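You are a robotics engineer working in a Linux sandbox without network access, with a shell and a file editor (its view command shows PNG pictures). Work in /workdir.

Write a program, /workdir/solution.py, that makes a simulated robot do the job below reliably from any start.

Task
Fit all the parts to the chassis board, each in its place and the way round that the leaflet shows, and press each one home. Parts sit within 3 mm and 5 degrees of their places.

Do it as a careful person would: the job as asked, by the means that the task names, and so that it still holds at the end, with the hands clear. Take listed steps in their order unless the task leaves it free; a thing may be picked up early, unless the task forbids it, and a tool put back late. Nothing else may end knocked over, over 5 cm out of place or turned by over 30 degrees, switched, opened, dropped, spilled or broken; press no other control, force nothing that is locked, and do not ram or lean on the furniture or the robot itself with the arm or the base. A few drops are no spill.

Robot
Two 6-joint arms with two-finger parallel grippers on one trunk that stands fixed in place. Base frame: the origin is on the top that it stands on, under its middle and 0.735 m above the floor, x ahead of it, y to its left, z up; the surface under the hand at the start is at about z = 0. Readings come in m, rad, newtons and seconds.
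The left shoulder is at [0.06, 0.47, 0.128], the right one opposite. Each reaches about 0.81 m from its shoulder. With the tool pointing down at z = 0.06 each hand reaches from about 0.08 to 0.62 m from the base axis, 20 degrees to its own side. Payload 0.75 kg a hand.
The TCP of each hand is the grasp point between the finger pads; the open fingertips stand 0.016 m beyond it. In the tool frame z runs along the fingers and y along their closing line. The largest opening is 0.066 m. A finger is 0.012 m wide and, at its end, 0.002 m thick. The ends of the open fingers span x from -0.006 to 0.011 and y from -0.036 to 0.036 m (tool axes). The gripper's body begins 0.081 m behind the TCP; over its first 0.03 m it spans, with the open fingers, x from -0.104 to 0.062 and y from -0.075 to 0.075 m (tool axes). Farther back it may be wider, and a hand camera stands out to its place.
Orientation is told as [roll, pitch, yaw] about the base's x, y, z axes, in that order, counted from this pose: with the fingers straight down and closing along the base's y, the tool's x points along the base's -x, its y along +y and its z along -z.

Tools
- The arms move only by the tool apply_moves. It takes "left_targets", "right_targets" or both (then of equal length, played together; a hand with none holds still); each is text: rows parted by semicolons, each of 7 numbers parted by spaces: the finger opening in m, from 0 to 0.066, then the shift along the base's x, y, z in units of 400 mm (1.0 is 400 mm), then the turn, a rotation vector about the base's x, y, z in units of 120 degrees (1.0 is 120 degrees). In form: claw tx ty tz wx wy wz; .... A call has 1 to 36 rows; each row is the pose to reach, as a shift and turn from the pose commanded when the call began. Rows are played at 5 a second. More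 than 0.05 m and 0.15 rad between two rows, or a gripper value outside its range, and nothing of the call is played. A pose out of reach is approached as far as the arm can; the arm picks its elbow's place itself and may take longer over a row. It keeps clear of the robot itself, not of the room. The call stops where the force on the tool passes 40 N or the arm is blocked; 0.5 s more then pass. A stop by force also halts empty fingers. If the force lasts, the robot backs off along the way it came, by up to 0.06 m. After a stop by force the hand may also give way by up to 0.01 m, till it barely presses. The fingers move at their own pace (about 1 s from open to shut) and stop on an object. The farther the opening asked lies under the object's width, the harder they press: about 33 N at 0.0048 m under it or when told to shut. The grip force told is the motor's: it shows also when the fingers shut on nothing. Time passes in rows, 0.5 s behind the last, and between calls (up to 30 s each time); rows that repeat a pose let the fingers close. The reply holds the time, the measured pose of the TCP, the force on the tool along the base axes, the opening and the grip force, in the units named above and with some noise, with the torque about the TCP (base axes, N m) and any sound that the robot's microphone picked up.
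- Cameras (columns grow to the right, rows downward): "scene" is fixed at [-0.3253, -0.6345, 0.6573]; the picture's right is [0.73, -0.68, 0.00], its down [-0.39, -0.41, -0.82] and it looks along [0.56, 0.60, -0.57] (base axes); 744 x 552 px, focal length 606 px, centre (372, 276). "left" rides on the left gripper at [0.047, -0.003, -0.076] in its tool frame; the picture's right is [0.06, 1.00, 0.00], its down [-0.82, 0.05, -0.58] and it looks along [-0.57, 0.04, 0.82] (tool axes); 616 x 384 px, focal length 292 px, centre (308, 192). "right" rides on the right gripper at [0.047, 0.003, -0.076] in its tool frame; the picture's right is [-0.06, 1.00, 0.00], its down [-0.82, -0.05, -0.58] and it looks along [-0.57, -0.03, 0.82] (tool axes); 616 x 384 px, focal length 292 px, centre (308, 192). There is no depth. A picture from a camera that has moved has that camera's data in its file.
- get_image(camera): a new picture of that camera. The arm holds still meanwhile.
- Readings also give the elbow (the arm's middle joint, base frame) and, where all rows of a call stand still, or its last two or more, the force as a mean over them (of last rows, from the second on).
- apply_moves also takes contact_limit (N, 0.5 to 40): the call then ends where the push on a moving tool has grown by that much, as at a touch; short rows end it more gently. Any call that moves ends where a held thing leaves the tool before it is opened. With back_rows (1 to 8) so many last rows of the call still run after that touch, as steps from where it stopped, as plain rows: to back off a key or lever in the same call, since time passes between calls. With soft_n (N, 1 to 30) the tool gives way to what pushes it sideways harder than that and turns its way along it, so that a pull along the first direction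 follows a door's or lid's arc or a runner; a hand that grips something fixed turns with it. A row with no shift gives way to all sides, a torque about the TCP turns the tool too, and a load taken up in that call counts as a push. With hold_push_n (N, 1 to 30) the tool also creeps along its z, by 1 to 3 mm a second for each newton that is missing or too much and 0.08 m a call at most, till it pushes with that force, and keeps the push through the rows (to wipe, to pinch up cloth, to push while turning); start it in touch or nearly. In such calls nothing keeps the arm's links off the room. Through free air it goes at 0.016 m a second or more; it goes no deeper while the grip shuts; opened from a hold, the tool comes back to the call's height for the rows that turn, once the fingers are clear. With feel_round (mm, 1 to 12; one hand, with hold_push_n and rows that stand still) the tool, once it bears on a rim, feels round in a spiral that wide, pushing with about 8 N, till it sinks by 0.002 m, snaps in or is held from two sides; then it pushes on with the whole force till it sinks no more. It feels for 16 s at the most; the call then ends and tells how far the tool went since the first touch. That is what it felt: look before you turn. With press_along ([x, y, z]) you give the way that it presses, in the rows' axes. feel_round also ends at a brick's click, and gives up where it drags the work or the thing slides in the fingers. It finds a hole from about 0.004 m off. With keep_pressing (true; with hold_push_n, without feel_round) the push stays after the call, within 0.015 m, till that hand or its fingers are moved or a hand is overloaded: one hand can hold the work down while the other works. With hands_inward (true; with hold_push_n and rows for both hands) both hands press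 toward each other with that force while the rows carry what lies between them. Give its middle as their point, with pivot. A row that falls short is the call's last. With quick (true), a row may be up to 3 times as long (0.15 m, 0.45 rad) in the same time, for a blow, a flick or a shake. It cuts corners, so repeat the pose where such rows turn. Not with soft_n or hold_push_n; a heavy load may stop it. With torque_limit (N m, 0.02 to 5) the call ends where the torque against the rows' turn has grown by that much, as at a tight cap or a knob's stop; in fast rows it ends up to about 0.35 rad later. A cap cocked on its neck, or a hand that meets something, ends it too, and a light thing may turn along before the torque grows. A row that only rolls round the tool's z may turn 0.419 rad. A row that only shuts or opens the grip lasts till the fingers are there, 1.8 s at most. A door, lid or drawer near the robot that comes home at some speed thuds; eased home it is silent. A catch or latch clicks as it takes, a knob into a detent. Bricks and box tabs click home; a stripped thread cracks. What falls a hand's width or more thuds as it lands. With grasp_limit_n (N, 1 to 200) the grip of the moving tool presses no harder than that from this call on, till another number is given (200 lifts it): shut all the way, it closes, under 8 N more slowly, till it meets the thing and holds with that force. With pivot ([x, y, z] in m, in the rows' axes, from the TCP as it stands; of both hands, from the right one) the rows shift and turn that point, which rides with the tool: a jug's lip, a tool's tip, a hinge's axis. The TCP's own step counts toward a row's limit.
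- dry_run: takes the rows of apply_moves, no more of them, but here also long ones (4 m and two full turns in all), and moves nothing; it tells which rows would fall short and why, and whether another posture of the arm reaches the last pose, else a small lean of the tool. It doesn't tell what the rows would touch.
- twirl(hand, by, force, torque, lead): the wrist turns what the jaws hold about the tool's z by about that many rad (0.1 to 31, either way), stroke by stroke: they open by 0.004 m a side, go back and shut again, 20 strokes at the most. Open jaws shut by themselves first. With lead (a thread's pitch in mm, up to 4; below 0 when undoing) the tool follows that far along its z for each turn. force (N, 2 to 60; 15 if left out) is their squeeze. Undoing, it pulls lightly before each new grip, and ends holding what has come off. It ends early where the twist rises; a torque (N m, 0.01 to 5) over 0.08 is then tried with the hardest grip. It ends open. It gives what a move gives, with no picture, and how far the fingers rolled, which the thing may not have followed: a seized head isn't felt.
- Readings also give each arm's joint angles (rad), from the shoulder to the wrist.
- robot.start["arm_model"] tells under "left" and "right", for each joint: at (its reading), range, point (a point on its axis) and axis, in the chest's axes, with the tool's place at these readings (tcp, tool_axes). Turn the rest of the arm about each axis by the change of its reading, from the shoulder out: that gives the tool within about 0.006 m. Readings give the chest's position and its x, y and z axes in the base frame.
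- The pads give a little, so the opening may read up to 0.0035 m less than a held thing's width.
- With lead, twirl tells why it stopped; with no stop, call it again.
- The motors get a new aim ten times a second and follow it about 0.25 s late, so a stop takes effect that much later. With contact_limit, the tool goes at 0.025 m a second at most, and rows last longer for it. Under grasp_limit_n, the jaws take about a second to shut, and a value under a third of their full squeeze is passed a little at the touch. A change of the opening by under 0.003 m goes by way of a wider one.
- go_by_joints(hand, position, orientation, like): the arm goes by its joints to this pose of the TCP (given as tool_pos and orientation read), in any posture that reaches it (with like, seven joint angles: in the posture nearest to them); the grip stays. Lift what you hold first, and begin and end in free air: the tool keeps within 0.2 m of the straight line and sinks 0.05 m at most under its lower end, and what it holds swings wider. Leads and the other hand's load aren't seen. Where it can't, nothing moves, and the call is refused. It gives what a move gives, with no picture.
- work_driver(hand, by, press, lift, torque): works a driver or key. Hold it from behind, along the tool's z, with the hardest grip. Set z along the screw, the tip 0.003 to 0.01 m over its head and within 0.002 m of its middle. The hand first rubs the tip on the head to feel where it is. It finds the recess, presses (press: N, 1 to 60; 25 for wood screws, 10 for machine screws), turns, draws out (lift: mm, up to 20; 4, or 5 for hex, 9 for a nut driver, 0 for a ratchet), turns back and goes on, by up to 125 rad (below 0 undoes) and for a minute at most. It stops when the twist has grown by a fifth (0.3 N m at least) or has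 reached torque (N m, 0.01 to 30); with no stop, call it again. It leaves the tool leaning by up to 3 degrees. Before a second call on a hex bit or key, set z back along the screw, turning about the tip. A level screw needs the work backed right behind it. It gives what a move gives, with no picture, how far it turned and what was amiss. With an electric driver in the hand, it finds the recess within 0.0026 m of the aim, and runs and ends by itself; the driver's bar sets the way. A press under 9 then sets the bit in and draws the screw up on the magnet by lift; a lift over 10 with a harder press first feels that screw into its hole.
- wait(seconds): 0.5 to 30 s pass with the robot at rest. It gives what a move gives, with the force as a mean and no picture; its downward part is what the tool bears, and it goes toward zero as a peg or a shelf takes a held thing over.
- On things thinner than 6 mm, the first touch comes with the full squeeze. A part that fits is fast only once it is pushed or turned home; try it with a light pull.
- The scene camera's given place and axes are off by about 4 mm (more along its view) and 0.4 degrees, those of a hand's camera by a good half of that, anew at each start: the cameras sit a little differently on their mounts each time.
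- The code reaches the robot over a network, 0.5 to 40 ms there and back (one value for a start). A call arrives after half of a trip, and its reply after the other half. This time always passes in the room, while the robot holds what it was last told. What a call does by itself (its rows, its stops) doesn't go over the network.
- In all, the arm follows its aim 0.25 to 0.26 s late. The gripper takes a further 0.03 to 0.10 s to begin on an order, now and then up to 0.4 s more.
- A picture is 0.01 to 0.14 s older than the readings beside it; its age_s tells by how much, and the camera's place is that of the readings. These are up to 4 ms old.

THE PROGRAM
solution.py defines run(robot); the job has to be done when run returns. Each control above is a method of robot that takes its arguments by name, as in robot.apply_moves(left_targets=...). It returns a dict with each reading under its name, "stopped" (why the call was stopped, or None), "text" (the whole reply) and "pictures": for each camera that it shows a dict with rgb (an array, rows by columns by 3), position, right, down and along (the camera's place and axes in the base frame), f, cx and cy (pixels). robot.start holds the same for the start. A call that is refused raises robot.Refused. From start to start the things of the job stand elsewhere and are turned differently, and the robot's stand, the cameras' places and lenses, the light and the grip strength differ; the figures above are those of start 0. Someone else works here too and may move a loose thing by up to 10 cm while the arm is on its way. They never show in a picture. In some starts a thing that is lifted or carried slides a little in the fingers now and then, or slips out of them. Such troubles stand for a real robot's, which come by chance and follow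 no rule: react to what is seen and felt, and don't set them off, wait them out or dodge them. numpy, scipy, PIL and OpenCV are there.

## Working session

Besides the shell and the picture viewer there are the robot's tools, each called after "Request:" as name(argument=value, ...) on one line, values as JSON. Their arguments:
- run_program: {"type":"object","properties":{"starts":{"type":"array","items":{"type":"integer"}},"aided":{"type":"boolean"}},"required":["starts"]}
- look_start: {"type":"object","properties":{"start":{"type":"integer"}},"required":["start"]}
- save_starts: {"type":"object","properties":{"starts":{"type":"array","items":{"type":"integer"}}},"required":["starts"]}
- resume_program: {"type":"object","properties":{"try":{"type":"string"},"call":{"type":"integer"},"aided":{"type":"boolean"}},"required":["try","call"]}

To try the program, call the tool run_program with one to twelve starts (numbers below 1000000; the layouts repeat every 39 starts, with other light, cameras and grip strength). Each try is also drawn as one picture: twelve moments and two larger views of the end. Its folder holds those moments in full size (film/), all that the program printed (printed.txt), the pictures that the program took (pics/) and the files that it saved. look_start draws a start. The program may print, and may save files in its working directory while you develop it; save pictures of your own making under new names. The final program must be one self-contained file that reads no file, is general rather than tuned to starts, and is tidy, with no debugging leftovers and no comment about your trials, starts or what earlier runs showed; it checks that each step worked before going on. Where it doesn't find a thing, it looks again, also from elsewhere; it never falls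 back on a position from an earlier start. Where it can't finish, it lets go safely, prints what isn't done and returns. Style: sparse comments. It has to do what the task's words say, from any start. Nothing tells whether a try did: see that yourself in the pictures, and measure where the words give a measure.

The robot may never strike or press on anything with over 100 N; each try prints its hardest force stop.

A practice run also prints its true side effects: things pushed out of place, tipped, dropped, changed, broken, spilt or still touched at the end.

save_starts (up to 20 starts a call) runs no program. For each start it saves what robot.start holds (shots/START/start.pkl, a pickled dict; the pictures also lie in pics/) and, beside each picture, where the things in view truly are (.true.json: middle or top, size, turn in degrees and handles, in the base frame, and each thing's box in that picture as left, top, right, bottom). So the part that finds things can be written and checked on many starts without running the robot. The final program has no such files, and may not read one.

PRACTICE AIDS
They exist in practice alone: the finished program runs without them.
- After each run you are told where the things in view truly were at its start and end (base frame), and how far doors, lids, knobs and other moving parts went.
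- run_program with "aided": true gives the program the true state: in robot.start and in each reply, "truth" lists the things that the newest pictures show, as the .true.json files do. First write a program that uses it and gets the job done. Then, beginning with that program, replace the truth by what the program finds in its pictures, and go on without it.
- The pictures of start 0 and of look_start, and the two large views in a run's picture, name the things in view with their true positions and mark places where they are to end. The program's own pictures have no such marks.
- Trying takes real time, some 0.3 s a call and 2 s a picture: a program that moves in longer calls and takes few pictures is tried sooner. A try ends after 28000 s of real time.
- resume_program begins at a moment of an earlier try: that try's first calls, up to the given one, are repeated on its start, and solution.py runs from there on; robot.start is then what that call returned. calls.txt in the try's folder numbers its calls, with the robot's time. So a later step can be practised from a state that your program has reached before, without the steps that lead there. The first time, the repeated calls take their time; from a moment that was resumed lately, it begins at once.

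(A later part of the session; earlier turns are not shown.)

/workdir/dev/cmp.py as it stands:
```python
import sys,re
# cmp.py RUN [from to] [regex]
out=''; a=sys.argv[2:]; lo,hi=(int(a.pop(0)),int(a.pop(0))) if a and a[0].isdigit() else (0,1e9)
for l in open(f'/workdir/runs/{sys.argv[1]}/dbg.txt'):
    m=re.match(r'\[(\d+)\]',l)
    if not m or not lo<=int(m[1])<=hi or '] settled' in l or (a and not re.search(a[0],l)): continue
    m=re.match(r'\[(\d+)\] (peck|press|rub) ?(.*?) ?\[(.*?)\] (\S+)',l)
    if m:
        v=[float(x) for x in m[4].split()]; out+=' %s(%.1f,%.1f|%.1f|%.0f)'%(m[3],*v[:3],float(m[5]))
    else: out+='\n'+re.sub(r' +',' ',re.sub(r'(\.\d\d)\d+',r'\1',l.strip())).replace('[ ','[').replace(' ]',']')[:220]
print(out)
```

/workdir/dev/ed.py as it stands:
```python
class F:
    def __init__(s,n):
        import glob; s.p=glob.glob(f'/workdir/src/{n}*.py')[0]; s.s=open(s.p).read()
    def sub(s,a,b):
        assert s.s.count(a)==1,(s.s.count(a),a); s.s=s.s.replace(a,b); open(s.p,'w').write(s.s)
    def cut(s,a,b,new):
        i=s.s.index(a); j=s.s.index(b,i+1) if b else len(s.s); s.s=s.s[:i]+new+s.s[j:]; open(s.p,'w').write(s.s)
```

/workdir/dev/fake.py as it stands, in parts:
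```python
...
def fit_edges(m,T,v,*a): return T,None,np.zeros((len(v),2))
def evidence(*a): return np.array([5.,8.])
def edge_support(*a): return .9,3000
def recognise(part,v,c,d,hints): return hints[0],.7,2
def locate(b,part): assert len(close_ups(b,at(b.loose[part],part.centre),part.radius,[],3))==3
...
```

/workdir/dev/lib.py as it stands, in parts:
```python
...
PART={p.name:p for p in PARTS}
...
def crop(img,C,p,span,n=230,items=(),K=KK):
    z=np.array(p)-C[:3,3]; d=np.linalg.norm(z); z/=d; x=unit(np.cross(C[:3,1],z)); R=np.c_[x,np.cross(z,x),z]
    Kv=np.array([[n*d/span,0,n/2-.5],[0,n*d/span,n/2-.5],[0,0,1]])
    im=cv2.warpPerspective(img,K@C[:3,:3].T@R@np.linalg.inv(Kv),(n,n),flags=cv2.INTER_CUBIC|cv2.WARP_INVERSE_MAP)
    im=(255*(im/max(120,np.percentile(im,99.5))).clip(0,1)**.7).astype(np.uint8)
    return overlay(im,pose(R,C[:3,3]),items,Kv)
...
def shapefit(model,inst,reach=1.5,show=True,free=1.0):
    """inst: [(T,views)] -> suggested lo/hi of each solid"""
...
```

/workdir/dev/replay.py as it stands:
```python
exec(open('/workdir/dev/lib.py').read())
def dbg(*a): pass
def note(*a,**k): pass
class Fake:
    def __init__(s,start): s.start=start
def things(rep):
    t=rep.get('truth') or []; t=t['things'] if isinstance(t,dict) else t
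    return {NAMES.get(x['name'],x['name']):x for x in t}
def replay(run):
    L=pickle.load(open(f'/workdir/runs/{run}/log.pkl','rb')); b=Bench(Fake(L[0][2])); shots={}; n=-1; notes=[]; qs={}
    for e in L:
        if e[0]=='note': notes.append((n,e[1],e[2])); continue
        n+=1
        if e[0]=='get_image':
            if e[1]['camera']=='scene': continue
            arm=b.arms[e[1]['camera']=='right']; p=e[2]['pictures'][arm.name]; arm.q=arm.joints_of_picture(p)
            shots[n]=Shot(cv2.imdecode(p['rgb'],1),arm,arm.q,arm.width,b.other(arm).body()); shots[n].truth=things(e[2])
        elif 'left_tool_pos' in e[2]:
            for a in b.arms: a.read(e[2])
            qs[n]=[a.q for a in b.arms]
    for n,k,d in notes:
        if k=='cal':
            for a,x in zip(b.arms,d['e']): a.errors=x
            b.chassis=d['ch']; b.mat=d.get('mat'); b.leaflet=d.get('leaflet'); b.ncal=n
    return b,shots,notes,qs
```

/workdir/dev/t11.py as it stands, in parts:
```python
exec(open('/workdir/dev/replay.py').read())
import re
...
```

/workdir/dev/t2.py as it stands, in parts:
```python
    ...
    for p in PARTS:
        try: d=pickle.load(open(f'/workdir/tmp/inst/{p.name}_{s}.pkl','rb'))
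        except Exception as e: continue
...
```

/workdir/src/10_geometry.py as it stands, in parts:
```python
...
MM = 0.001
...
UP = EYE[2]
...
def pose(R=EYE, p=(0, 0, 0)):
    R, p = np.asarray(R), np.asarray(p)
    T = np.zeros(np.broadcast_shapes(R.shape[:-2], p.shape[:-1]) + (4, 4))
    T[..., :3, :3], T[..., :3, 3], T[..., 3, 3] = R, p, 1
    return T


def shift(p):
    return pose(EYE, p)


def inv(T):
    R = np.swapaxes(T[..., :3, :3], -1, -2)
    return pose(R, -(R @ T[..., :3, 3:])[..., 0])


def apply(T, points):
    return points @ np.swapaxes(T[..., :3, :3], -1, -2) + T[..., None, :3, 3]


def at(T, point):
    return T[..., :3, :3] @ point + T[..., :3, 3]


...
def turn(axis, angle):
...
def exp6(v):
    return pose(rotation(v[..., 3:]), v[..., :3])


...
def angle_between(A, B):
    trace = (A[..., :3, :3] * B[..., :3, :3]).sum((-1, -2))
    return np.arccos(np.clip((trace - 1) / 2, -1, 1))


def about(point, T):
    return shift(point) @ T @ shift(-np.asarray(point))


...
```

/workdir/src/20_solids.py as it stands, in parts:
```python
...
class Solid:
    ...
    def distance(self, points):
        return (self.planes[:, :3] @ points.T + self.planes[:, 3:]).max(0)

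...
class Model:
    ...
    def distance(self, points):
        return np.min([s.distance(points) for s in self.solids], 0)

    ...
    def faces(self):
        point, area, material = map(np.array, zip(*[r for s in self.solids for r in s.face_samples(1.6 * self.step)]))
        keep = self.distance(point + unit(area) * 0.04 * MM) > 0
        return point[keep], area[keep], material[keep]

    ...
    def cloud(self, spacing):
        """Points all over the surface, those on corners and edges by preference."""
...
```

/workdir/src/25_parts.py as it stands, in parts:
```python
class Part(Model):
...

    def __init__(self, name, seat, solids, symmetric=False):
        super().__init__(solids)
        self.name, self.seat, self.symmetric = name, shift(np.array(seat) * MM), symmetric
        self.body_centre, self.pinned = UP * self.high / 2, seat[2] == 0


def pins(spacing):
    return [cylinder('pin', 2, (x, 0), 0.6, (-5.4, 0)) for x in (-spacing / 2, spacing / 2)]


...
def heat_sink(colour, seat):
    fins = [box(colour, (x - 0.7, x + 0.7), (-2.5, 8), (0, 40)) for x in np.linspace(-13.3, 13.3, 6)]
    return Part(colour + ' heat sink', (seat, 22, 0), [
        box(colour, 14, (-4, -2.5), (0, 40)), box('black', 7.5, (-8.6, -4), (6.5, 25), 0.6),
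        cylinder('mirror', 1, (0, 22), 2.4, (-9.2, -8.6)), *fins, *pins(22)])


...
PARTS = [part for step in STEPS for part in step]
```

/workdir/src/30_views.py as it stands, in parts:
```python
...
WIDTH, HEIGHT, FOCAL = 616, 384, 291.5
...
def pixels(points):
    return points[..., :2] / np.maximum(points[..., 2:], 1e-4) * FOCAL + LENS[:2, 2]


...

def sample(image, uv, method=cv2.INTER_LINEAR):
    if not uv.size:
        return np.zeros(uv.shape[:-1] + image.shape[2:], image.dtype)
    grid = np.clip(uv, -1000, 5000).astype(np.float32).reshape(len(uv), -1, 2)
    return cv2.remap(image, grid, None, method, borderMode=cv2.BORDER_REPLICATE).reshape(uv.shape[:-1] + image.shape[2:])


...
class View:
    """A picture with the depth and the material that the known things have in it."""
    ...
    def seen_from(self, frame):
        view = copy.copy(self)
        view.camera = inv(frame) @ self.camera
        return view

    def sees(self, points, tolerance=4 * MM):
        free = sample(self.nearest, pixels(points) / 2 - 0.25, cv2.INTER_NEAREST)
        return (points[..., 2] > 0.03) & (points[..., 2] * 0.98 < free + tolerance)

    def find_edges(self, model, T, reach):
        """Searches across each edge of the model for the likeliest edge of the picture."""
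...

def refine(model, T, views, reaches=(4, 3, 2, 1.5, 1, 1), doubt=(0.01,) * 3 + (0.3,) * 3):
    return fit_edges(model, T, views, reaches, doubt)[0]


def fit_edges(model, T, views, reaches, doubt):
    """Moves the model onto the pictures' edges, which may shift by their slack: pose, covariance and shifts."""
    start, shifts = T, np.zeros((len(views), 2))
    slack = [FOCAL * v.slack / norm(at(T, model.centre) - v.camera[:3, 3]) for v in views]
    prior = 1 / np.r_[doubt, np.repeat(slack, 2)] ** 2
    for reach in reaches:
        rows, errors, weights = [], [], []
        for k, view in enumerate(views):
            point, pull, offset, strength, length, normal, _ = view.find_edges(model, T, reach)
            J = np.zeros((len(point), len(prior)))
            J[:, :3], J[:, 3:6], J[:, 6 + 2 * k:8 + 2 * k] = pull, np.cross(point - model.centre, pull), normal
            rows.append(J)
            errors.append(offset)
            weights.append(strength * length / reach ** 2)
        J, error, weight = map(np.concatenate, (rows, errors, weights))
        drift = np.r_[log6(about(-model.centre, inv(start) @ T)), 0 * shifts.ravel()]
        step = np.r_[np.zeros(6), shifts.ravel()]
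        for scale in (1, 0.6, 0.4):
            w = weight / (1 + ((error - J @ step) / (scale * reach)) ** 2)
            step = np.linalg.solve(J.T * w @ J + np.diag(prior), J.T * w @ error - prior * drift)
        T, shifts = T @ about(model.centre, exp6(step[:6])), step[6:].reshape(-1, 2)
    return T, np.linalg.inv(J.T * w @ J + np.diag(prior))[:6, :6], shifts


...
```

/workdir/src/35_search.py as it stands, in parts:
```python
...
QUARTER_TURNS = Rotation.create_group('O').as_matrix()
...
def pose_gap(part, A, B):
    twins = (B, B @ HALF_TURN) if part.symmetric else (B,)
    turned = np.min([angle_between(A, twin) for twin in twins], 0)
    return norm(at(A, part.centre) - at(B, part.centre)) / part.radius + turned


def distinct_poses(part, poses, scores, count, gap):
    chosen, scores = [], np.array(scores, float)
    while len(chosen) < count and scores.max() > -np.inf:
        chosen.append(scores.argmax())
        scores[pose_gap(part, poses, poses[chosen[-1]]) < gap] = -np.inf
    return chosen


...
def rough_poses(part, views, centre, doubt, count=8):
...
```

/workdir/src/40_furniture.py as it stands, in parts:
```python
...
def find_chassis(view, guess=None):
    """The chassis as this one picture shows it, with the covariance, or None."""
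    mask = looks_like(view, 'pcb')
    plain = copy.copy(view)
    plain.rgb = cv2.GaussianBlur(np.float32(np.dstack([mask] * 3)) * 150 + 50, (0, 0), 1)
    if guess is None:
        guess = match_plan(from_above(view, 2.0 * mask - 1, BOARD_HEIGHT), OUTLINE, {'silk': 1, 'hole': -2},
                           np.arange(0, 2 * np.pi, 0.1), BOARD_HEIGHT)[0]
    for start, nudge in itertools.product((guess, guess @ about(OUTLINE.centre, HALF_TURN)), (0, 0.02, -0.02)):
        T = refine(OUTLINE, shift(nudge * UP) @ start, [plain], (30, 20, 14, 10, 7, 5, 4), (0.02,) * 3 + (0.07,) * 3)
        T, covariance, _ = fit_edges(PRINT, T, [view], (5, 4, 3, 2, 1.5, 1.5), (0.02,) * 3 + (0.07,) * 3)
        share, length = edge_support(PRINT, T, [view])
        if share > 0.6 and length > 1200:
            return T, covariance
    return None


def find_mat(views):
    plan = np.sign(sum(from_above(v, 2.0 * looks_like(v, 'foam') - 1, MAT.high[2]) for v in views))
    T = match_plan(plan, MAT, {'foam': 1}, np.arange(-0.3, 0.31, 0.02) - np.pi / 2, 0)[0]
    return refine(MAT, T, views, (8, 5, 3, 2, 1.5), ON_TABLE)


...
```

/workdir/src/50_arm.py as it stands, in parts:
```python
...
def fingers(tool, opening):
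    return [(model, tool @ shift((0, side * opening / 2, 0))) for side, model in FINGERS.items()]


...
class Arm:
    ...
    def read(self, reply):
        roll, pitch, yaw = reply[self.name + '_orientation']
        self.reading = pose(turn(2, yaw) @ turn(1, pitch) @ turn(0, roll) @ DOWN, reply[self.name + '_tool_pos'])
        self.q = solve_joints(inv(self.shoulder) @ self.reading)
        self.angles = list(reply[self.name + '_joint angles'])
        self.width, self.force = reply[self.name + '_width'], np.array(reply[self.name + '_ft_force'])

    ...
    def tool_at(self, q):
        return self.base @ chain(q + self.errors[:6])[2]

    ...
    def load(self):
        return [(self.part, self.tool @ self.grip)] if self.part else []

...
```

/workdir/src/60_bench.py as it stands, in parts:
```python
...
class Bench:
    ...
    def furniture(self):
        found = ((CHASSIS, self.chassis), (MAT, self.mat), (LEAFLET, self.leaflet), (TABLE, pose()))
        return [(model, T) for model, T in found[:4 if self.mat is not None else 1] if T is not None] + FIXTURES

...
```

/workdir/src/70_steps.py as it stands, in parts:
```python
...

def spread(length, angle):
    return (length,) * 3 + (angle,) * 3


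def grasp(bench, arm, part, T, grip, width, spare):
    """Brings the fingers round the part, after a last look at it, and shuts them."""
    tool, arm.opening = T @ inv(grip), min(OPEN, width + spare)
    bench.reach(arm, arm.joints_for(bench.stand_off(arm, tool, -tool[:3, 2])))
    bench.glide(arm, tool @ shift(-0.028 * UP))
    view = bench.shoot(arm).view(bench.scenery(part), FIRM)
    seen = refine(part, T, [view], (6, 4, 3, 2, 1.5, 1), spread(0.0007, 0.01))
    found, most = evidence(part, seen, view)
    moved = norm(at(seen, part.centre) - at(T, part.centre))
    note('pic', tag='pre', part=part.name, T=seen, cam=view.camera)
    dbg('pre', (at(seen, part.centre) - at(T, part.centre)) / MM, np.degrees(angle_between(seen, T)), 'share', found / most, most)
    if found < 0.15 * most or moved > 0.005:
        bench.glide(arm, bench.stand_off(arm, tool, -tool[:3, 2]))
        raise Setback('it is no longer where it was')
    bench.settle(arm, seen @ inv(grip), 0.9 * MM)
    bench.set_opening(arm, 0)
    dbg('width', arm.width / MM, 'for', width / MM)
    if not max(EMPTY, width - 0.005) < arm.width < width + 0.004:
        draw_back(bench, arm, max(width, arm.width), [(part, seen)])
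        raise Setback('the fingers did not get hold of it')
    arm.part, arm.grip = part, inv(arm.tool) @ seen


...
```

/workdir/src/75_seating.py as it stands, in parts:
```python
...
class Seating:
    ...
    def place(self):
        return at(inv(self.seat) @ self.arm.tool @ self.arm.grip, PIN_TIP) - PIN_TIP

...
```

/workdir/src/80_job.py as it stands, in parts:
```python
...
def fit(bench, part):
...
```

View /workdir/tmp/m.png

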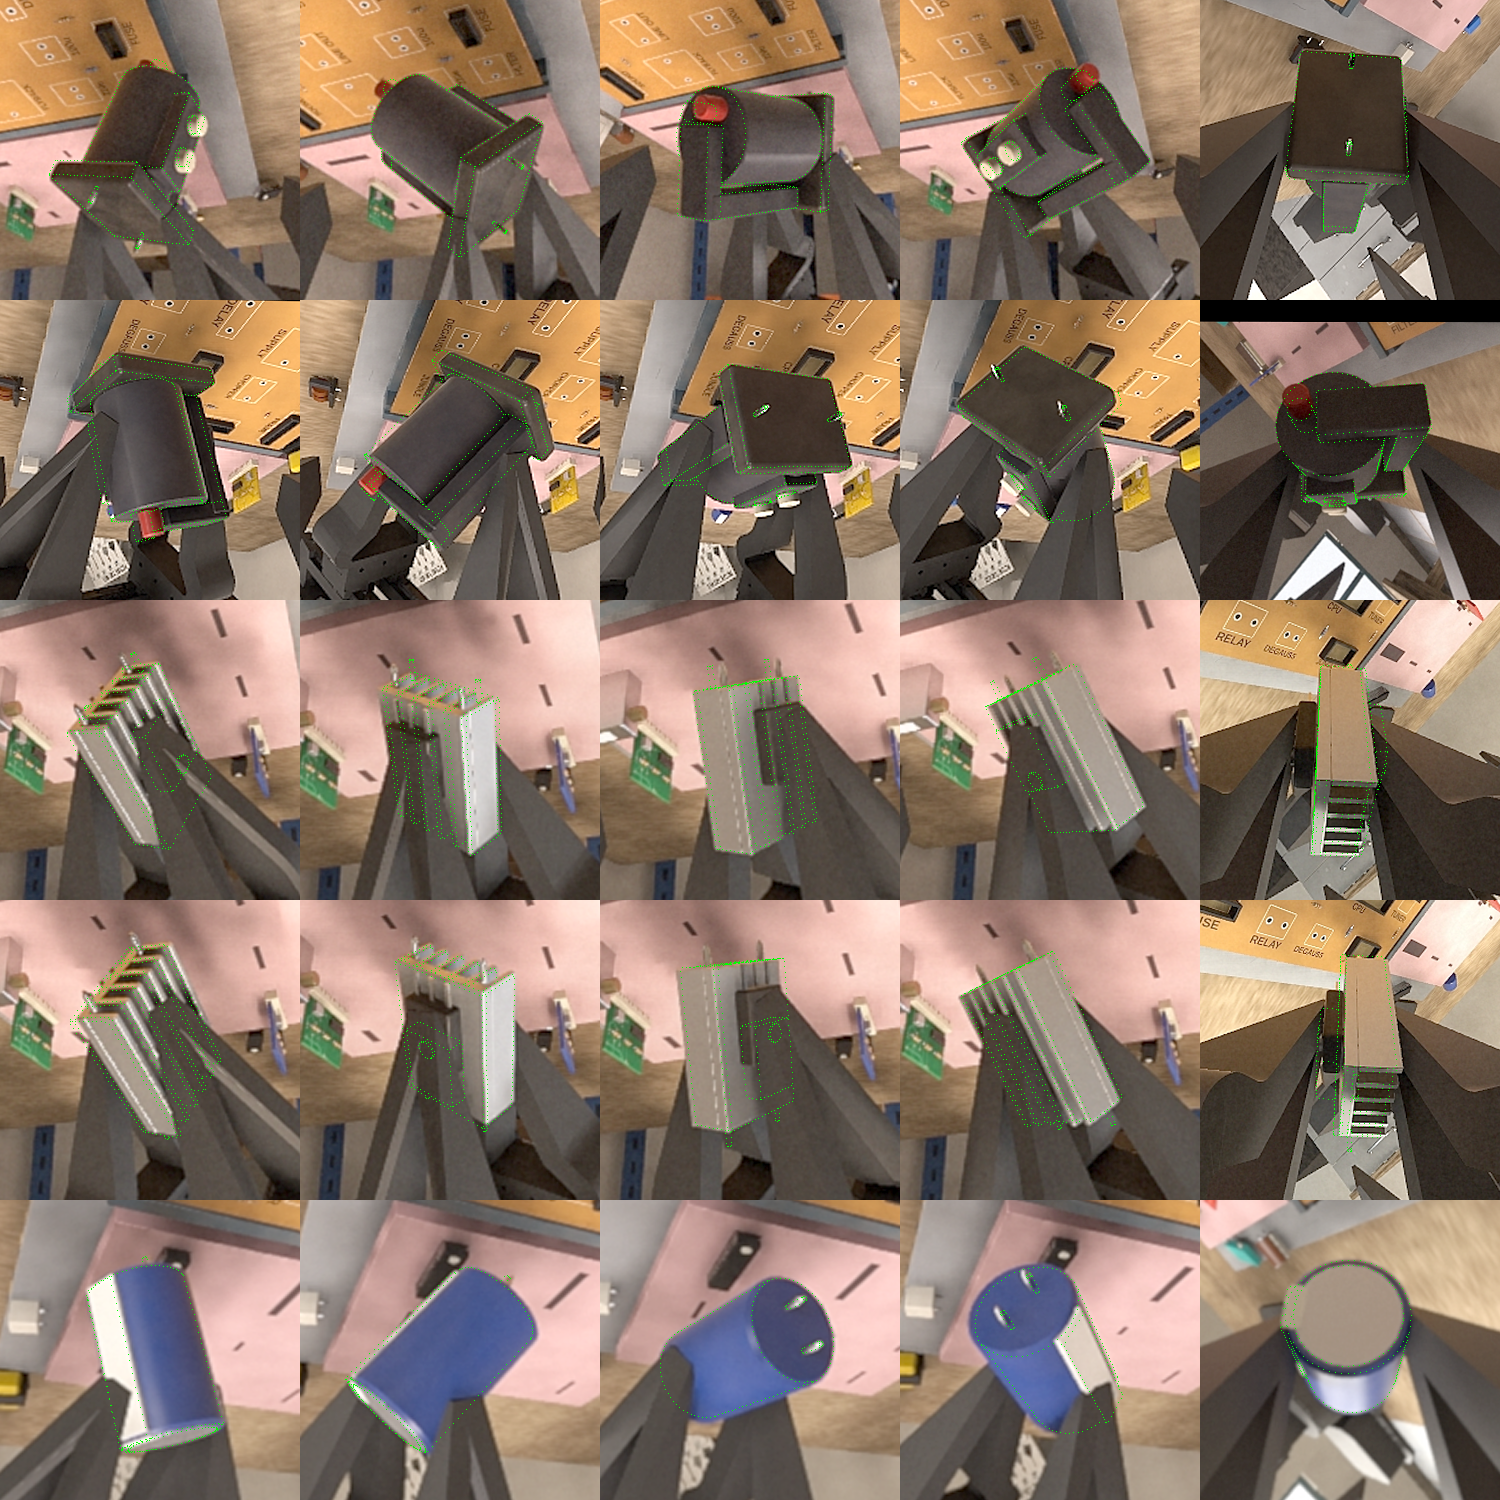

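```bash
cd /workdir; python3 - <<'E'
exec(open('dev/ed.py').read())
f=F('30')
f.sub('''    def sees(self''','''    def nudged(self, offset):
        """The same picture from a camera so turned that everything shifts by the offset, in pixels."""
        view = copy.copy(self)
        view.camera = self.camera @ nudge(offset)
        return view

    def sees(self''')
f.sub('''def sample(''','''def nudge(offset):
    return pose(turn(0, offset[1] / FOCAL) @ turn(1, -offset[0] / FOCAL))


def sample(''')
f.sub("view.find_edges(model, T, reach)\n","view.nudged(shifts[k]).find_edges(model, T, reach)\n")
f.sub('''0 * shifts.ravel()]
        step = np.r_[np.zeros(6), shifts.ravel()]
''','''shifts.ravel()]
        step = 0 * drift
''')
f.sub("exp6(step[:6])), step[6:].reshape","exp6(step[:6])), shifts + step[6:].reshape")
f=F('40'); f.sub("for start, nudge in","for start, lift in"); f.sub("shift(nudge * UP)","shift(lift * UP)")
f=F('25')
f.sub("symmetric=False):","symmetric=False, middle=0):")
f.sub("UP * self.high / 2, seat","UP * self.high / 2 + (0, middle * MM, 0), seat")
f.sub("*fins, *pins(22)])","*fins, *pins(22)], middle=2)")
f=F('35')
f.cut("def recognise(",None,'''def assess(part, T, views, reaches):
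    """Refines a pose; returns it with the evidence for it and the most that there could be."""
    T, _, shifts = fit_edges(part, T, views, reaches, spread(0.01, 0.3))
    return T, *np.mean([evidence(part, T, view.nudged(offset)) for view, offset in zip(views, shifts)], 0)


@lru_cache(None)
def lookalikes(part):
    """Turns that leave the bulk of the part in place."""
    spins = pose(turn(2, np.arange(6) * np.pi / 3))
    turns = about(part.body_centre, np.r_[pose(QUARTER_TURNS), spins, spins @ pose(turn(0, np.pi))])
    misfit = np.array([np.percentile(part.distance(apply(T, part.faces[0])), 80) for T in turns])
    return np.array([turns[k] for k in distinct_poses(part, turns, -misfit, 99, 0.6) if misfit[k] < 1.5 * MM])


def recognise(part, views, centre, doubt, hints=(), favour=lambda T: 0):
    """The part's likeliest pose, the share of the evidence that it has and its lead over other poses."""
    fits, scores, tried = [], [], []
    starts, reaches = (*rough_poses(part, views, centre, doubt, 5)[0], *hints), (3, 2, 1.5, 1)
    for _ in range(3):
        for start in starts:
            fits.append(assess(part, start, views, reaches))
            scores.append(fits[-1][1] + favour(fits[-1][0]))
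        best, *rivals = distinct_poses(part, np.array([fit[0] for fit in fits]), scores, 2, 0.5)
        T, found, most = fits[best]
        if any(pose_gap(part, T, old) < 0.05 for old in tried):
            break
        tried.append(T)
        starts, reaches = T @ lookalikes(part), (2, 1.5, 1)
    return T, found / (most + 0.1), scores[best] - max([scores[k] for k in rivals], default=0)
''')
f=F('70'); f.cut("def spread(","def grasp(","")
f=F('30'); f.sub("def refine(model, T, views, reaches=(4, 3, 2, 1.5, 1, 1), doubt=(0.01,) * 3 + (0.3,) * 3):",'''def spread(length, angle):
    return (length,) * 3 + (angle,) * 3


def refine(model, T, views, reaches=(4, 3, 2, 1.5, 1, 1), doubt=spread(0.01, 0.3)):''')
f=F('40'); f.s=f.s.replace("(0.02,) * 3 + (0.07,) * 3","spread(0.02, 0.07)"); f.sub("def find_mat","def find_mat")
E
cat > dev/ins.py <<'E'
# ins.py RUN.. -> tmp/ins/RUN_n.pkl = dict(part,T,width,arm,views)  (views in tool frame, no squint)
exec(open('/workdir/dev/replay.py').read())
os.makedirs('/workdir/tmp/ins',exist_ok=True)
for run in sys.argv[1:]:
    b,shots,notes,qs=replay(run); ks=sorted(shots)
    for n,kind,d in notes:
        if kind!='inspect': continue
        S=[shots[k] for k in ks if k<=n][-len(d['cams']):]; arm=S[-1].arm
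        V=[s.view(b.furniture()).seen_from(s.others[2][1]) for s in S[:-1]]+[S[-1].view(b.furniture()).seen_from(arm.tool_at(S[-1].q))]
        for v in V: v.rgb=v.rgb.astype(np.uint8)
        pickle.dump(dict(part=d['part'],T=d['T'],width=S[-1].width,arm=arm.name,views=[v.__dict__ for v in V]),open(f'/workdir/tmp/ins/{run}_{n:04d}.pkl','wb'))
E
cat >> dev/lib.py <<'E'
def load_ins(f,slack=.0007,own=.0002):
    d=pickle.load(open(f,'rb')); V=[]
    for x in d['views']:
        v=View.__new__(View); v.__dict__=x; v.rgb=np.float32(v.rgb); v.slack=slack; V.append(v)
    V[-1].slack=own
    return PART[d['part']],d['T'],V,d
E
python3 dev/ins.py 012_start0 012_start35 & python3 dev/ins.py 012_start21 012_start8; wait; ls tmp/ins | wc -l
cat > dev/t12.py <<'E'
exec(open('/workdir/dev/lib.py').read())
from multiprocessing import Pool
def job(f):
    part,T0,V,d=load_ins(f); t=time.time(); T,share,lead=recognise(part,V,at(T0,part.centre),.012); _,_,sh=fit_edges(part,T,V,(3,2,1.5,1),spread(.01,.3))
    gaps=[part.distance(apply(inv(T)@F,m.cloud(.001))).min()/MM for m,F in fingers(pose(),d['width'])]
    return '%s %s %-9s t%.0f sh %.2f lead %.2f up %s y %s gaps %s sq %s'%(f[-12:-4],d['arm'][0],part.name[:9],time.time()-t,share,lead,T[:3,2].round(2),T[1,:3].round(2),np.round(gaps,1),sh[:4].mean(0).round(1))
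if __name__=='__main__':
    print([(p.name[:6],len(lookalikes(p))) for p in PARTS])
    fs=sorted(glob.glob('/workdir/tmp/ins/*')); keep=[]; last=None
    for f in fs:
        d=pickle.load(open(f,'rb'))
        if last is None or last['part']!=d['part'] or angle_between(last['T'],d['T'])>.2 or f.endswith('0_0439.pkl'): keep.append(f)
        last=d
    for l in Pool(2).imap(job,keep): print(' '.join(l.split()),flush=True)
E
python3 dev/t12.py
```

```text
70
[('green ', 2), ('red ca', 2), ('blue c', 2), ('yellow', 2), ('flybac', 1), ('silver', 4), ('yellow', 4), ('gold h', 4), ('tuner', 4), ('blue c', 12), ('brown ', 12), ('delay ', 2), ('long c', 2), ('mains ', 3), ('fuse c', 1), ('relay', 4), ('thermi', 4), ('short ', 2)]
rt0_0082 l green car t4 sh 0.03 lead 0.01 up [ 0.12 -0.01 -0.99] y [ 0.38 0.92 -0.01] gaps [ 0.3 -0.9] sq [-0.7 0.1]
rt0_0217 l brown cap t2 sh -0.01 lead 0.01 up [-0.07 -0.02 1. ] y [-0.98 -0.19 -0.02] gaps [-0.7 -1.2] sq [ 0.3 -0.1]
rt0_0236 r brown cap t1 sh 0.24 lead 0.59 up [ 0.2 0.09 -0.98] y [ 0.7 -0.71 0.09] gaps [-1.9 -0.2] sq [0.3 0.3]
rt0_0261 l brown cap t3 sh -0.10 lead 0.11 up [-0.79 -0.6 -0.14] y [ 0.66 -0.45 -0.6 ] gaps [-8.3 -1.1] sq [-1. 0.6]
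rt0_0284 l brown cap t4 sh -0.00 lead 0.01 up [-0.02 0.07 1. ] y [-0.3 0.95 0.07] gaps [-2.6 -0.3] sq [ 1. -0.1]
rt0_0305 r brown cap t2 sh 0.19 lead 0.29 up [ 0.32 0.05 -0.95] y [1. 0.06 0.05] gaps [-1.6 -0.9] sq [ 0.9 -0.6]
rt0_0439 r brown cap t1 sh 0.17 lead 0.08 up [ 0.48 0.14 -0.86] y [-0.02 0.99 0.14] gaps [-4. 0.1] sq [0.5 1.4]
rt0_0538 r long chip t2 sh 0.33 lead 0.30 up [ 0.36 0.69 -0.62] y [-0.03 -0.72 0.69] gaps [-2.8 0.8] sq [0.8 1. ]
t21_0095 r silver he t2 sh 0.53 lead 0.54 up [-0.99 0.11 -0.01] y [-0.99 0.03 0.11] gaps [-0.4 -0.7] sq [-0.6 0.5]
t21_0114 l silver he t2 sh 0.32 lead 0.22 up [-0.51 -0.01 -0.86] y [-0.01 -1. -0.01] gaps [ 4.7 -2. ] sq [-0.1 -0.5]
t21_0135 r silver he t1 sh 0.40 lead 0.05 up [-0.76 -0.03 0.65] y [ 0.99 0.16 -0.03] gaps [-0.7 -0.7] sq [-1. -0.2]
t21_0158 l silver he t1 sh 0.31 lead 0.00 up [0.38 0.07 0.92] y [0.73 0.68 0.07] gaps [-2. -0.6] sq [1.2 0.2]
t21_0178 r silver he t2 sh 0.53 lead 0.24 up [-0.08 -0.02 1. ] y [ 1. 0. -0.02] gaps [ 0.4 -0.6] sq [-0.4 0.1]
t21_0200 l silver he t1 sh 0.29 lead 0.20 up [0.36 0.04 0.93] y [-0.27 -0.96 0.04] gaps [ 0.9 -2.1] sq [ 0.9 -1. ]
t21_0342 l gold heat t3 sh 0.42 lead 0.91 up [-0.01 1. 0.02] y [-0.01 -0.02 1. ] gaps [-0.6 0.1] sq [2.4 0.7]
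t21_0363 r gold heat t1 sh 0.44 lead 1.35 up [ 0.55 -0.12 -0.83] y [-0.98 0.13 -0.12] gaps [-0.6 -0.5] sq [-0.8 -0.1]
t21_0581 l gold heat t1 sh 0.36 lead 0.53 up [-0.01 1. 0.04] y [-0.04 -0.02 1. ] gaps [-0.3 2.2] sq [0.5 0.7]
t21_0602 r gold heat t2 sh 0.49 lead 0.41 up [ 0.48 -0.09 -0.87] y [ 0.29 0.95 -0.09] gaps [-0.9 -0.7] sq [-1.4 0.2]
t21_0754 r thermisto t1 sh 0.28 lead 0.18 up [-0.87 0.04 -0.49] y [ 1. -0.07 0.04] gaps [ 1.1 -3.4] sq [-1.6 -0.4]
t21_0776 l thermisto t1 sh 0.29 lead 0.10 up [-0.58 -0.63 0.52] y [ 0.41 0.66 -0.63] gaps [-3.1 -3.7] sq [0.4 0.1]
t21_0798 r thermisto t1 sh 0.45 lead 0.25 up [-0.02 -0.05 -1. ] y [-1. 0.04 -0.05] gaps [ 0.4 -2.5] sq [-0.8 -0.2]
t21_0999 r thermisto t1 sh 0.47 lead 0.46 up [-0.05 -0.03 -1. ] y [ 1. -0.04 -0.03] gaps [ 0.4 -2.2] sq [-0.8 -0.2]
t21_1066 r thermisto t1 sh 0.31 lead 0.02 up [ 0.01 -0.2 0.98] y [-0.98 0.03 -0.2 ] gaps [ 0.4 -3.3] sq [-0.7 0.2]
t35_0087 l flyback t t2 sh 0.31 lead 1.10 up [-0.86 -0. 0.52] y [-0.02 -1. -0. ] gaps [ 0. -1.3] sq [0.8 0.8]
t35_0106 r flyback t t1 sh 0.42 lead 1.95 up [ 0.7 -0.02 -0.72] y [ 1. -0.04 -0.02] gaps [-0.7 0.4] sq [-0.7 0.7]
t35_0593 r silver he t1 sh 0.65 lead 1.16 up [-0.5 -0. -0.87] y [-1. 0.04 -0. ] gaps [-0.7 0.2] sq [-1.3 3. ]
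t35_0663 l gold heat t2 sh 0.45 lead 0.81 up [-1. -0.05 0.01] y [-1. 0.01 -0.05] gaps [-0.5 -0.3] sq [1.4 1.2]
t35_0684 r gold heat t1 sh 0.64 lead 0.60 up [ 0.03 0.03 -1. ] y [-0.04 -1. 0.03] gaps [-0.6 -0.7] sq [-1. 1.8]
rt8_0100 l red card t2 sh 0.42 lead 0.33 up [-0.73 0.02 -0.69] y [-0.02 1. 0.02] gaps [ 0. -0.2] sq [ 2.4 -1.3]
rt8_0647 r blue capa t2 sh 0.06 lead 0.25 up [ 0.6 0.26 -0.76] y [-0.96 0.09 0.26] gaps [-7.2 0.6] sq [1. 0.9]
rt8_0846 r relay t1 sh 0.05 lead 0.02 up [-0.11 -0.93 0.35] y [ 0.27 -0.26 -0.93] gaps [-2.2 -3.9] sq [-0.1 -0. ]
rt8_0866 l relay t1 sh 0.56 lead 0.64 up [ 0.02 0. -1. ] y [-0. 1. 0.] gaps [-0.6 -0.7] sq [ 3.9 -3.6]
rt8_1064 l relay t1 sh 0.62 lead 1.24 up [ 0.01 0. -1. ] y [-0. 1. 0.] gaps [-0.6 -0.7] sq [ 4. -3.5]
```

```bash
cd /workdir; python3 - <<'E'
s=open('dev/replay.py').read()
s=s.replace("    for e in L:\n","    for e in L:\n        if e[0]=='note' and e[1]=='cal':\n            for a,x in zip(b.arms,e[2]['e']): a.errors=x\n    for e in L:\n",1); open('dev/replay.py','w').write(s)
E
python3 dev/ins.py 012_start0 012_start35 & python3 dev/ins.py 012_start21 012_start8; wait; python3 dev/t12.py
```

```text
[('green ', 2), ('red ca', 2), ('blue c', 2), ('yellow', 2), ('flybac', 1), ('silver', 4), ('yellow', 4), ('gold h', 4), ('tuner', 4), ('blue c', 12), ('brown ', 12), ('delay ', 2), ('long c', 2), ('mains ', 3), ('fuse c', 1), ('relay', 4), ('thermi', 4), ('short ', 2)]
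rt0_0082 l green car t2 sh 0.69 lead 1.60 up [ 0.01 0.03 -1. ] y [0. 1. 0.03] gaps [-0.8 -0.4] sq [-0.8 -0.7]
rt0_0217 l brown cap t2 sh 0.61 lead 0.80 up [-0.85 -0. 0.52] y [ 1. -0.05 -0. ] gaps [-1. -0.6] sq [-0.6 -0.2]
rt0_0236 r brown cap t2 sh 0.75 lead 1.35 up [ 0.27 -0. -0.96] y [ 0.03 -1. -0. ] gaps [-0.9 -0.9] sq [ 1.2 -0.8]
rt0_0261 l brown cap t2 sh 0.70 lead 0.49 up [ 0.52 -0. 0.86] y [-1. 0.08 -0. ] gaps [-0.9 -0.8] sq [-0.2 0.5]
rt0_0284 l brown cap t2 sh 0.70 lead 0.50 up [0.5 0. 0.86] y [-1. 0.06 0. ] gaps [-1. -0.7] sq [-0.7 -0.5]
rt0_0305 r brown cap t2 sh 0.71 lead 0.20 up [ 0.27 0. -0.96] y [0.07 1. 0. ] gaps [-1.6 -0.1] sq [ 0.5 -0.3]
rt0_0439 r brown cap t2 sh 0.74 lead 0.40 up [ 0.36 -0.01 -0.93] y [-0.08 1. -0.01] gaps [-1.4 -0.4] sq [0.9 1.5]
rt0_0538 r long chip t1 sh 0.58 lead 0.25 up [ 0.5 0.03 -0.87] y [0. 1. 0.03] gaps [-0.9 0.7] sq [0.3 2. ]
t21_0095 r silver he t3 sh 0.68 lead 0.75 up [-1. -0.01 0. ] y [-1. 0. -0.01] gaps [ 0. -0.7] sq [-0. 0.1]
t21_0114 l silver he t2 sh 0.59 lead 0.40 up [-0.26 -0.01 -0.97] y [-0.01 1. -0.01] gaps [-1.2 0.2] sq [-0.3 0.6]
t21_0135 r silver he t2 sh 0.62 lead 0.66 up [-0.73 -0. 0.69] y [ 1. -0. -0.] gaps [-0. -0.7] sq [-0.5 0.1]
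t21_0158 l silver he t2 sh 0.58 lead 0.15 up [-0.28 -0.02 -0.96] y [-0. 1. -0.02] gaps [-0.9 0. ] sq [-0.4 0.4]
t21_0178 r silver he t2 sh 0.68 lead 0.99 up [ 0. -0.02 1. ] y [ 1. -0.01 -0.02] gaps [-0.2 -0.7] sq [-0.3 0.9]
t21_0200 l silver he t1 sh 0.60 lead 0.44 up [-0.26 -0.01 -0.96] y [-0. 1. -0.01] gaps [-1. 0.] sq [-0. 0.3]
t21_0342 l gold heat t2 sh 0.60 lead 1.18 up [ 0.02 1. -0. ] y [0.02 0. 1. ] gaps [-0.7 -0.4] sq [ 0.1 -0.2]
t21_0363 r gold heat t2 sh 0.71 lead 1.87 up [ 0.5 0. -0.86] y [-1. -0.01 0. ] gaps [ 0. -0.7] sq [-0.3 -0.6]
t21_0581 l gold heat t1 sh 0.66 lead 1.12 up [0. 1. 0.01] y [-0.01 -0.01 1. ] gaps [ 0. -0.5] sq [-0.4 -1.2]
t21_0602 r gold heat t2 sh 0.68 lead 0.85 up [ 0.49 -0.01 -0.87] y [ 0.01 1. -0.01] gaps [-0.8 -0.3] sq [-0.5 0.3]
t21_0754 r thermisto t1 sh 0.47 lead 0.69 up [-0.87 -0.01 -0.5 ] y [-1. 0.02 -0.01] gaps [-0.4 -1.2] sq [-0.3 0.4]
t21_0776 l thermisto t1 sh 0.66 lead 0.61 up [0.03 0. 1. ] y [-0.01 -1. 0. ] gaps [-0.9 -0.5] sq [-0.2 -0.5]
t21_0798 r thermisto t1 sh 0.73 lead 1.07 up [-0.01 0.01 -1. ] y [1. 0.05 0.01] gaps [-0.3 -1.5] sq [0.1 0.1]
t21_0999 r thermisto t1 sh 0.72 lead 0.96 up [-0.04 -0.01 -1. ] y [ 1. -0.01 -0.01] gaps [ 0.1 -1.5] sq [-0. -0.2]
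t21_1066 r thermisto t1 sh 0.64 lead 1.01 up [ 0.03 0.02 -1. ] y [-1. -0.03 0.02] gaps [-0.2 -1.5] sq [ 0.2 -0.4]
t35_0087 l flyback t t2 sh 0.53 lead 2.61 up [-0.86 -0.01 0.51] y [ 0. -1. -0.01] gaps [-0.1 -0.8] sq [1.7 1.4]
t35_0106 r flyback t t2 sh 0.48 lead 2.44 up [ 0.71 -0.01 -0.71] y [ 1. -0.02 -0.01] gaps [-0.7 0.8] sq [1. 1.3]
t35_0593 r silver he t2 sh 0.70 lead 1.32 up [-0.51 -0. -0.86] y [-1. 0.02 -0. ] gaps [-0.7 0.5] sq [-0.2 2.2]
t35_0663 l gold heat t2 sh 0.62 lead 0.99 up [-1. 0.01 0.01] y [-1. 0.03 0.01] gaps [-0.5 -0.6] sq [1. 1.2]
t35_0684 r gold heat t2 sh 0.66 lead 0.64 up [ 0.01 0.01 -1. ] y [ 0. -1. 0.01] gaps [-0.5 -0.2] sq [0.1 1.5]
rt8_0100 l red card t2 sh 0.53 lead 0.63 up [-0.71 0.04 -0.7 ] y [-0. 1. 0.04] gaps [ 0.4 -1. ] sq [-0.5 1.6]
rt8_0647 r blue capa t2 sh 0.72 lead 1.50 up [ 0.72 0.01 -0.69] y [-0.17 0.99 0.01] gaps [-1.1 0.1] sq [-1.3 -1. ]
rt8_0846 r relay t1 sh 0.78 lead 2.64 up [-0.85 0.02 0.52] y [-1. 0. 0.02] gaps [-1.3 -0.3] sq [-1.6 0.4]
rt8_0866 l relay t1 sh 0.64 lead 1.19 up [ 0.02 0. -1. ] y [-0. 1. 0.] gaps [-0.6 -0.7] sq [-1.1 -0.3]
rt8_1064 l relay t1 sh 0.64 lead 1.24 up [ 0.01 -0.01 -1. ] y [-0.02 -1. -0.01] gaps [-0.8 -0.8] sq [-1.2 -0.1]
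```

```bash
cd /workdir; cat > dev/shape2.py <<'E'
# shape2.py names : refit model dims from tmp/ins
exec(open('/workdir/dev/lib.py').read())
G={}; last=None
for f in sorted(glob.glob('/workdir/tmp/ins/*')):
    d=pickle.load(open(f,'rb'))
    if last is None or last['part']!=d['part'] or angle_between(last['T'],d['T'])>.06: G.setdefault(d['part'],[]).append(f)
    last=d
for name,fs in G.items():
    if sys.argv[1:] and not any(a in name for a in sys.argv[1:]): continue
    inst=[]
    for f in fs[-9:]:
        part,T,V,d=load_ins(f); T=recognise(part,V,at(T,part.centre),.012,[T])[0]; T,_,sh=fit_edges(part,T,V,(3,2,1.5,1),spread(.01,.3)); V=[v.nudged(s) for v,s in zip(V,sh)]
        for v in V: del v.tints,v.background
        inst.append((T,V))
    print(name,len(inst)); shapefit(part,inst)
    T,V=inst[-1]; cv2.imwrite('/workdir/tmp/m.png',np.vstack([np.hstack([crop(v.rgb,v.camera,at(T,part.centre),part.radius*2.2,400,[(part,T)]) for v in V[1:]]) for T,V in (inst[0],inst[-1])])[...,::-1])
E
python3 dev/shape2.py brown sink relay therm card flyback
```

```text
green card 1
  green   x[-24.8,24.5]  y[-0.8,1.5]  z[6.9?,45.1?]
  cream   x[-26.0?,26.0?]  y[-4.7,3.5]  z[-0.5,7.2]
  brass   x[-17.9?,-12.1?]  y[-4.0?,-0.8?]  z[28.5?,31.1?]
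  brass   x[-2.9?,2.7?]  y[-3.8?,-0.8?]  z[28.5?,31.2?]
  brass   x[12.0?,18.0?]  y[-3.8?,-1.0?]  z[28.4?,31.2?]
  black   x[-21.3?,-2.9?]  y[-3.9?,-1.0?]  z[14.2?,20.5?]
  silver  x[11.4?,19.8?]  y[-5.1?,-1.5?]  z[11.8?,19.7?]
  cream   x[-21.7?,21.6?]  y[-3.4?,1.9?]  z[-6.3,0.2]
brown capacitor 7
  brown   x[-10.0,10.0]  y[-10.0,9.9]  z[0.0,27.8]
  silver  x[-8.5,8.3]  y[-8.4,8.0]  z[28.0?,28.2]
  cream   x[-3.6,3.5]  y[-10.2,-9.5]  z[0.8,27.9]
  pin     x[-5.5,-4.4]  y[-0.4?,0.6?]  z[-5.4?,0.0?]
  pin     x[4.5,5.7]  y[-0.4?,0.4?]  z[-5.4,0.0?]
silver heat sink 7
  silver  x[-13.9,13.9]  y[-3.9,-3.0]  z[0.1,40.0]
  black   x[-7.4,7.4]  y[-8.8,-4.2]  z[6.3,24.9]
  mirror  x[-2.4?,2.5?]  y[-9.2?,-9.0?]  z[19.1?,24.8?]
  silver  x[-14.0,-12.6]  y[-3.0,8.1]  z[-0.0,39.9]
  silver  x[-8.7,-7.2]  y[-2.6?,8.0]  z[-0.0,40.0]
  silver  x[-3.4,-1.9]  y[-2.6?,8.0]  z[0.0,40.0]
  silver  x[1.9,3.4]  y[-2.6?,8.0]  z[0.0,40.0]
  silver  x[7.2,8.7]  y[-2.5?,8.0]  z[0.0,40.0]
  silver  x[12.5,14.0]  y[-3.0,8.0]  z[0.0,40.0]
  pin     x[-11.6,-10.3]  y[-0.6,0.7]  z[-5.2?,-0.0?]
  pin     x[10.5,11.6]  y[-0.5,0.6]  z[-5.4?,0.1?]
gold heat sink 8
  gold    x[-13.9,13.9]  y[-3.9,-2.6]  z[0.0,40.0]
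  black   x[-7.4,7.4]  y[-8.6,-4.1]  z[6.4,24.9]
  mirror  x[-2.3?,2.2?]  y[-9.1,-8.8?]  z[19.1?,24.4?]
  gold    x[-14.0,-12.7]  y[-2.7,8.1]  z[-0.0,40.0]
  gold    x[-8.8,-7.3]  y[-2.3,8.0]  z[0.0,40.0]
  gold    x[-3.4,-1.9]  y[-2.2,8.0]  z[0.0,40.0]
  gold    x[1.9,3.4]  y[-2.4,8.0]  z[0.1,40.0]
  gold    x[7.2,8.7]  y[-2.5,8.0]  z[0.1,40.0]
  gold    x[12.6,14.0]  y[-2.5,8.0]  z[0.1,40.0]
  pin     x[-11.5,-10.4]  y[-0.5,0.6]  z[-5.4?,0.1?]
  pin     x[10.5,11.7]  y[-0.6,0.7]  z[-5.4?,0.1?]
thermistor 5
  cream   x[-8.9,9.0]  y[-7.0,7.1]  z[-0.1,18.5]
  black   x[-3.0?,3.0?]  y[-3.0?,3.0?]  z[18.0?,18.9]
  pin     x[-5.7,-4.4]  y[-0.6?,0.5]  z[-5.4?,-0.5?]
  pin     x[4.5,5.5]  y[-0.6,0.7?]  z[-5.5?,-0.4?]
flyback transformer 4
  black   x[-20.9,20.7]  y[-15.9,16.0]  z[-0.4,6.1]
  black   x[-19.2,11.3]  y[-15.3,15.1]  z[6.3,46.0]
  black   x[13.0,20.5]  y[-6.0,5.9]  z[6.3,45.7?]
  black   x[-6.8,20.4]  y[-6.1,5.6]  z[46.4,52.1]
  black   x[-12.8,1.1]  y[-18.6,-12.1?]  z[8.8?,38.5?]
  red     x[-13.8,-7.6]  y[-3.0?,3.1?]  z[45.8?,54.2]
  cream   x[-9.1?,-2.9?]  y[-19.3,-18.5?]  z[14.0?,20.3?]
  cream   x[-9.2?,-2.8?]  y[-19.1,-18.7]  z[27.5?,33.0?]
  pin     x[-15.6?,-14.5?]  y[-0.6?,0.7?]  z[-5.6?,-0.8?]
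  pin     x[14.4?,15.4?]  y[-0.5?,0.6?]  z[-5.7?,-0.8?]
red card 1
  red     x[-25.2?,24.9?]  y[-0.8,1.5]  z[7.6,45.5]
  cream   x[-26.0?,26.2?]  y[-5.3,3.4]  z[-0.5,7.6]
  brass   x[-18.1?,-12.2?]  y[-3.6?,-0.7?]  z[28.8?,31.6?]
  brass   x[-2.9?,3.1?]  y[-3.6?,-1.1?]  z[29.1?,31.5?]
  brass   x[11.9?,18.3?]  y[-3.4?,-1.1?]  z[29.4?,31.5?]
  black   x[0.8?,19.4?]  y[-3.8?,-1.1?]  z[17.3?,23.3?]
  silver  x[-17.3?,-9.2?]  y[-5.3?,-1.0]  z[12.1?,19.7?]
  cream   x[-21.8?,22.1?]  y[-3.1,1.6?]  z[-6.1,0.3?]
relay 3
  azure   x[-9.8,9.8]  y[-8.0,8.1]  z[0.1,21.0]
  cream   x[-6.6,6.7]  y[-4.7,4.6]  z[20.9?,21.2?]
  pin     x[-7.2?,-6.1?]  y[-0.5?,0.8?]  z[-5.6?,-0.1?]
  pin     x[5.9?,7.3?]  y[-0.7?,0.5?]  z[-5.5?,-0.1?]
```

```bash
cd /workdir; python3 dev/shape2.py flyback >/dev/null; python3 dev/cmp.py 012_start35 hover | cut -c1-200 | head -12;  python3 dev/cmp.py 012_start8 840 1000 'hover|peck|insp' | cut -c1-500; python3 dev/cmp.py 012_start21 790 900 'hover|peck|insp' | cut -c1-500
```

```text
[110] hover slid 0.94 0.82 0.66 seat [0.18 0.44 0.03 -5.28 -0.14 1.37] 0.98 2872.94
[177] hover slid 0.17 0.81 0.72 seat [0.04 0.45 -0.12 -7. 0.14 1.51] 0.99 2617.38
[244] hover slid 0.2 0.74 0.69 seat [0.35 0.43 -0.18 -6.93 -0.12 1.57] 0.99 2636.2
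[311] hover slid 0.29 0.77 0.71 seat [0.28 0.55 0.01 -6.99 -0.16 1.17] 0.97 2591.48
[378] hover slid 0.14 0.78 0.71 seat [0. 0.57 -0.37 -7.65 -0.18 1.14] 0.99 2543.61
[445] hover slid 0.15 0.77 0.72 seat [0.22 0.67 -0.04 -8.19 -0.22 1.55] 0.96 2487.6
[512] hover slid 0.17 0.76 0.74 seat [0.35 0.62 0.1 -8.58 0.44 1.29] 0.95 2478.52
[598] hover slid 0.5 0.88 0.91 seat [-0.1 0.72 -0.02 3.34 -1.54 0.72] 0.98 3974.44
[688] hover slid 0.24 0.8 0.77 seat [0.09 0.37 0. 1.7 -2.19 -0.09] 0.78 2992.52
[754] hover slid 0.53 0.75 0.77 seat [-0.19 0.59 -0.16 -1.59 -0.24 1.41] 0.77 3102.66
[820] hover slid 0.36 0.75 0.77 seat [-0.41 1.08 -0.23 -2.3 -0.1 2.06] 0.77 2995.12

[846] inspect right [1.29 -2.59 -0.99] [-0.43 1.74 -1.33] share 0.52 lead 0.69 squint [-0.36 1.65] rest [0.98 0.64]
[866] inspect left [-0.5 -0.42 0.09] [0.39 -0.93 0.21] share 0.51 lead 1.1 squint [0.27 1.02] rest [0.33 0.37]
[871] hover slid 0.7 1.0 0.99 seat [1. 0.26 -0.7 -1.86 -2.3 -2.01] 0.98 2892.29 (-0.2,-0.0|4.3|8) (1.1,0.1|6.5|15) (1.4,0.3|6.6|14) (1.8,0.7|6.6|14) (0.9,-0.3|6.5|12) (1.4,0.8|6.5|14) (1.6,0.2|6.7|12) (0.7,-0.0|6.7|14) (2.0,0.2|6.6|14) (0.6,-0.0|6.7|9) (1.5,0.0|6.5|14) (1.2,-0.0|6.4|14) (0.9,0.1|6.7|10) (-0.1,-0.1|4.3|7) (-0.0,0.1|4.1|9) (2.4,1.0|6.7|14) (1.4,0.3|6.8|10) (-0.1,-0.1|4.5|8) (0.8,0.0|6.8|14) (1.0,-0.1|6.6|14) (1.6,0.1|6.6|13) (0.9,-0.1|6.6|14) (0.9,2.0|6.3|13) (0.2,0.2|4.7|7) (0.2,
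[932] inspect left [0.06 -0. -0.11] [0.11 0.01 -0.14] share 0.64 lead 1.39 squint [0.11 0.98] rest [0.22 0.2]
[937] hover slid 0.79 1.0 1.0 seat [0.77 0.53 -0.4 -0.24 -1.68 -1.47] 0.98 2910.87 (0.2,-0.2|5.4|9) (1.2,-0.1|6.4|13) (1.2,-0.4|6.4|14) (0.3,-0.2|5.2|9) (0.1,-0.3|4.0|7) (1.1,-0.3|6.3|14) (2.2,-0.1|6.4|13) (1.4,-0.3|6.6|13) (0.6,-0.3|5.7|9) (0.9,2.2|6.5|13) (2.3,-0.6|6.4|13) (0.5,-0.2|5.4|9) (0.4,0.0|5.6|10) (1.9,-0.3|6.3|11) (1.3,-0.2|6.4|12) (1.2,1.2|6.6|11) (1.4,-0.2|6.3|13) (2.5,0.5|6.2|12) (0.5,0.1|5.4|9) (0.3,-0.4|4.8|6) (1.4,-0.1|6.5|14) (2.5,0.4|6.5|12) (1.4,-0.2|6.4|10) (1.9,-0.1|6.5|12
[998] inspect left [0.09 0.03 -0.06] [-0.32 0.23 -0.21] share 0.62 lead 1.35 squint [0.19 0.73] rest [0.47 0.36]

[798] inspect right [1.38 0.12 0.98] [-1.37 -0.65 -177.97] share 0.61 lead 0.42 squint [1.17 0.63] rest [0.85 0.41]
[804] hover slid 1.25 0.88 0.98 seat [0.13 0.32 -0.46 0.99 -0. -1.86] 0.94 3257.05 (0.5,0.9|4.7|14) (-1.2,1.1|4.7|12) (-1.2,0.9|4.5|12) (-0.1,-0.5|4.7|12) (-1.1,0.4|4.4|11) (-0.0,-0.4|4.7|12) (-0.7,0.3|4.7|13) (0.2,-1.1|4.8|12) (0.5,0.9|4.7|12) (-0.5,0.3|4.6|14) (-0.3,0.5|4.7|12) (0.1,-0.7|4.7|14) (0.8,0.9|4.4|9) (-1.0,-1.2|4.8|13) (0.8,0.8|4.6|10) (0.1,0.7|4.7|12) (0.0,1.2|4.8|10) (1.0,0.8|4.0|10) (-1.4,0.3|4.7|14) (1.2,0.7|4.0|8) (-1.0,1.4|4.5|11) (-1.1,-1.0|4.7|9) (-0.7,0.9|4.6|13) (-1.0,-1.6
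[865] inspect right [0.09 -0.08 0.09] [0.58 0.82 -1.78] share 0.62 lead 0.76 squint [1.8 0.92] rest [0.96 0.31]
[871] hover slid 1.37 0.88 0.99 seat [-0.63 0.35 -0.27 3.01 1.53 -2.48] 0.96 3330.7 (-0.1,0.2|4.5|9) (0.5,-0.7|4.5|9) (-1.0,0.7|4.4|13) (-1.3,0.3|4.4|11) (-0.3,0.5|4.5|10) (0.7,-0.6|4.5|11) (0.1,-0.7|4.4|11) (0.1,0.5|4.4|10) (-1.1,0.5|4.3|12) (-0.2,-0.6|4.3|10) (-0.4,0.1|4.3|12) (-0.5,-0.7|4.4|8) (-0.1,-0.3|4.6|11) (-1.4,0.2|4.3|10)
```

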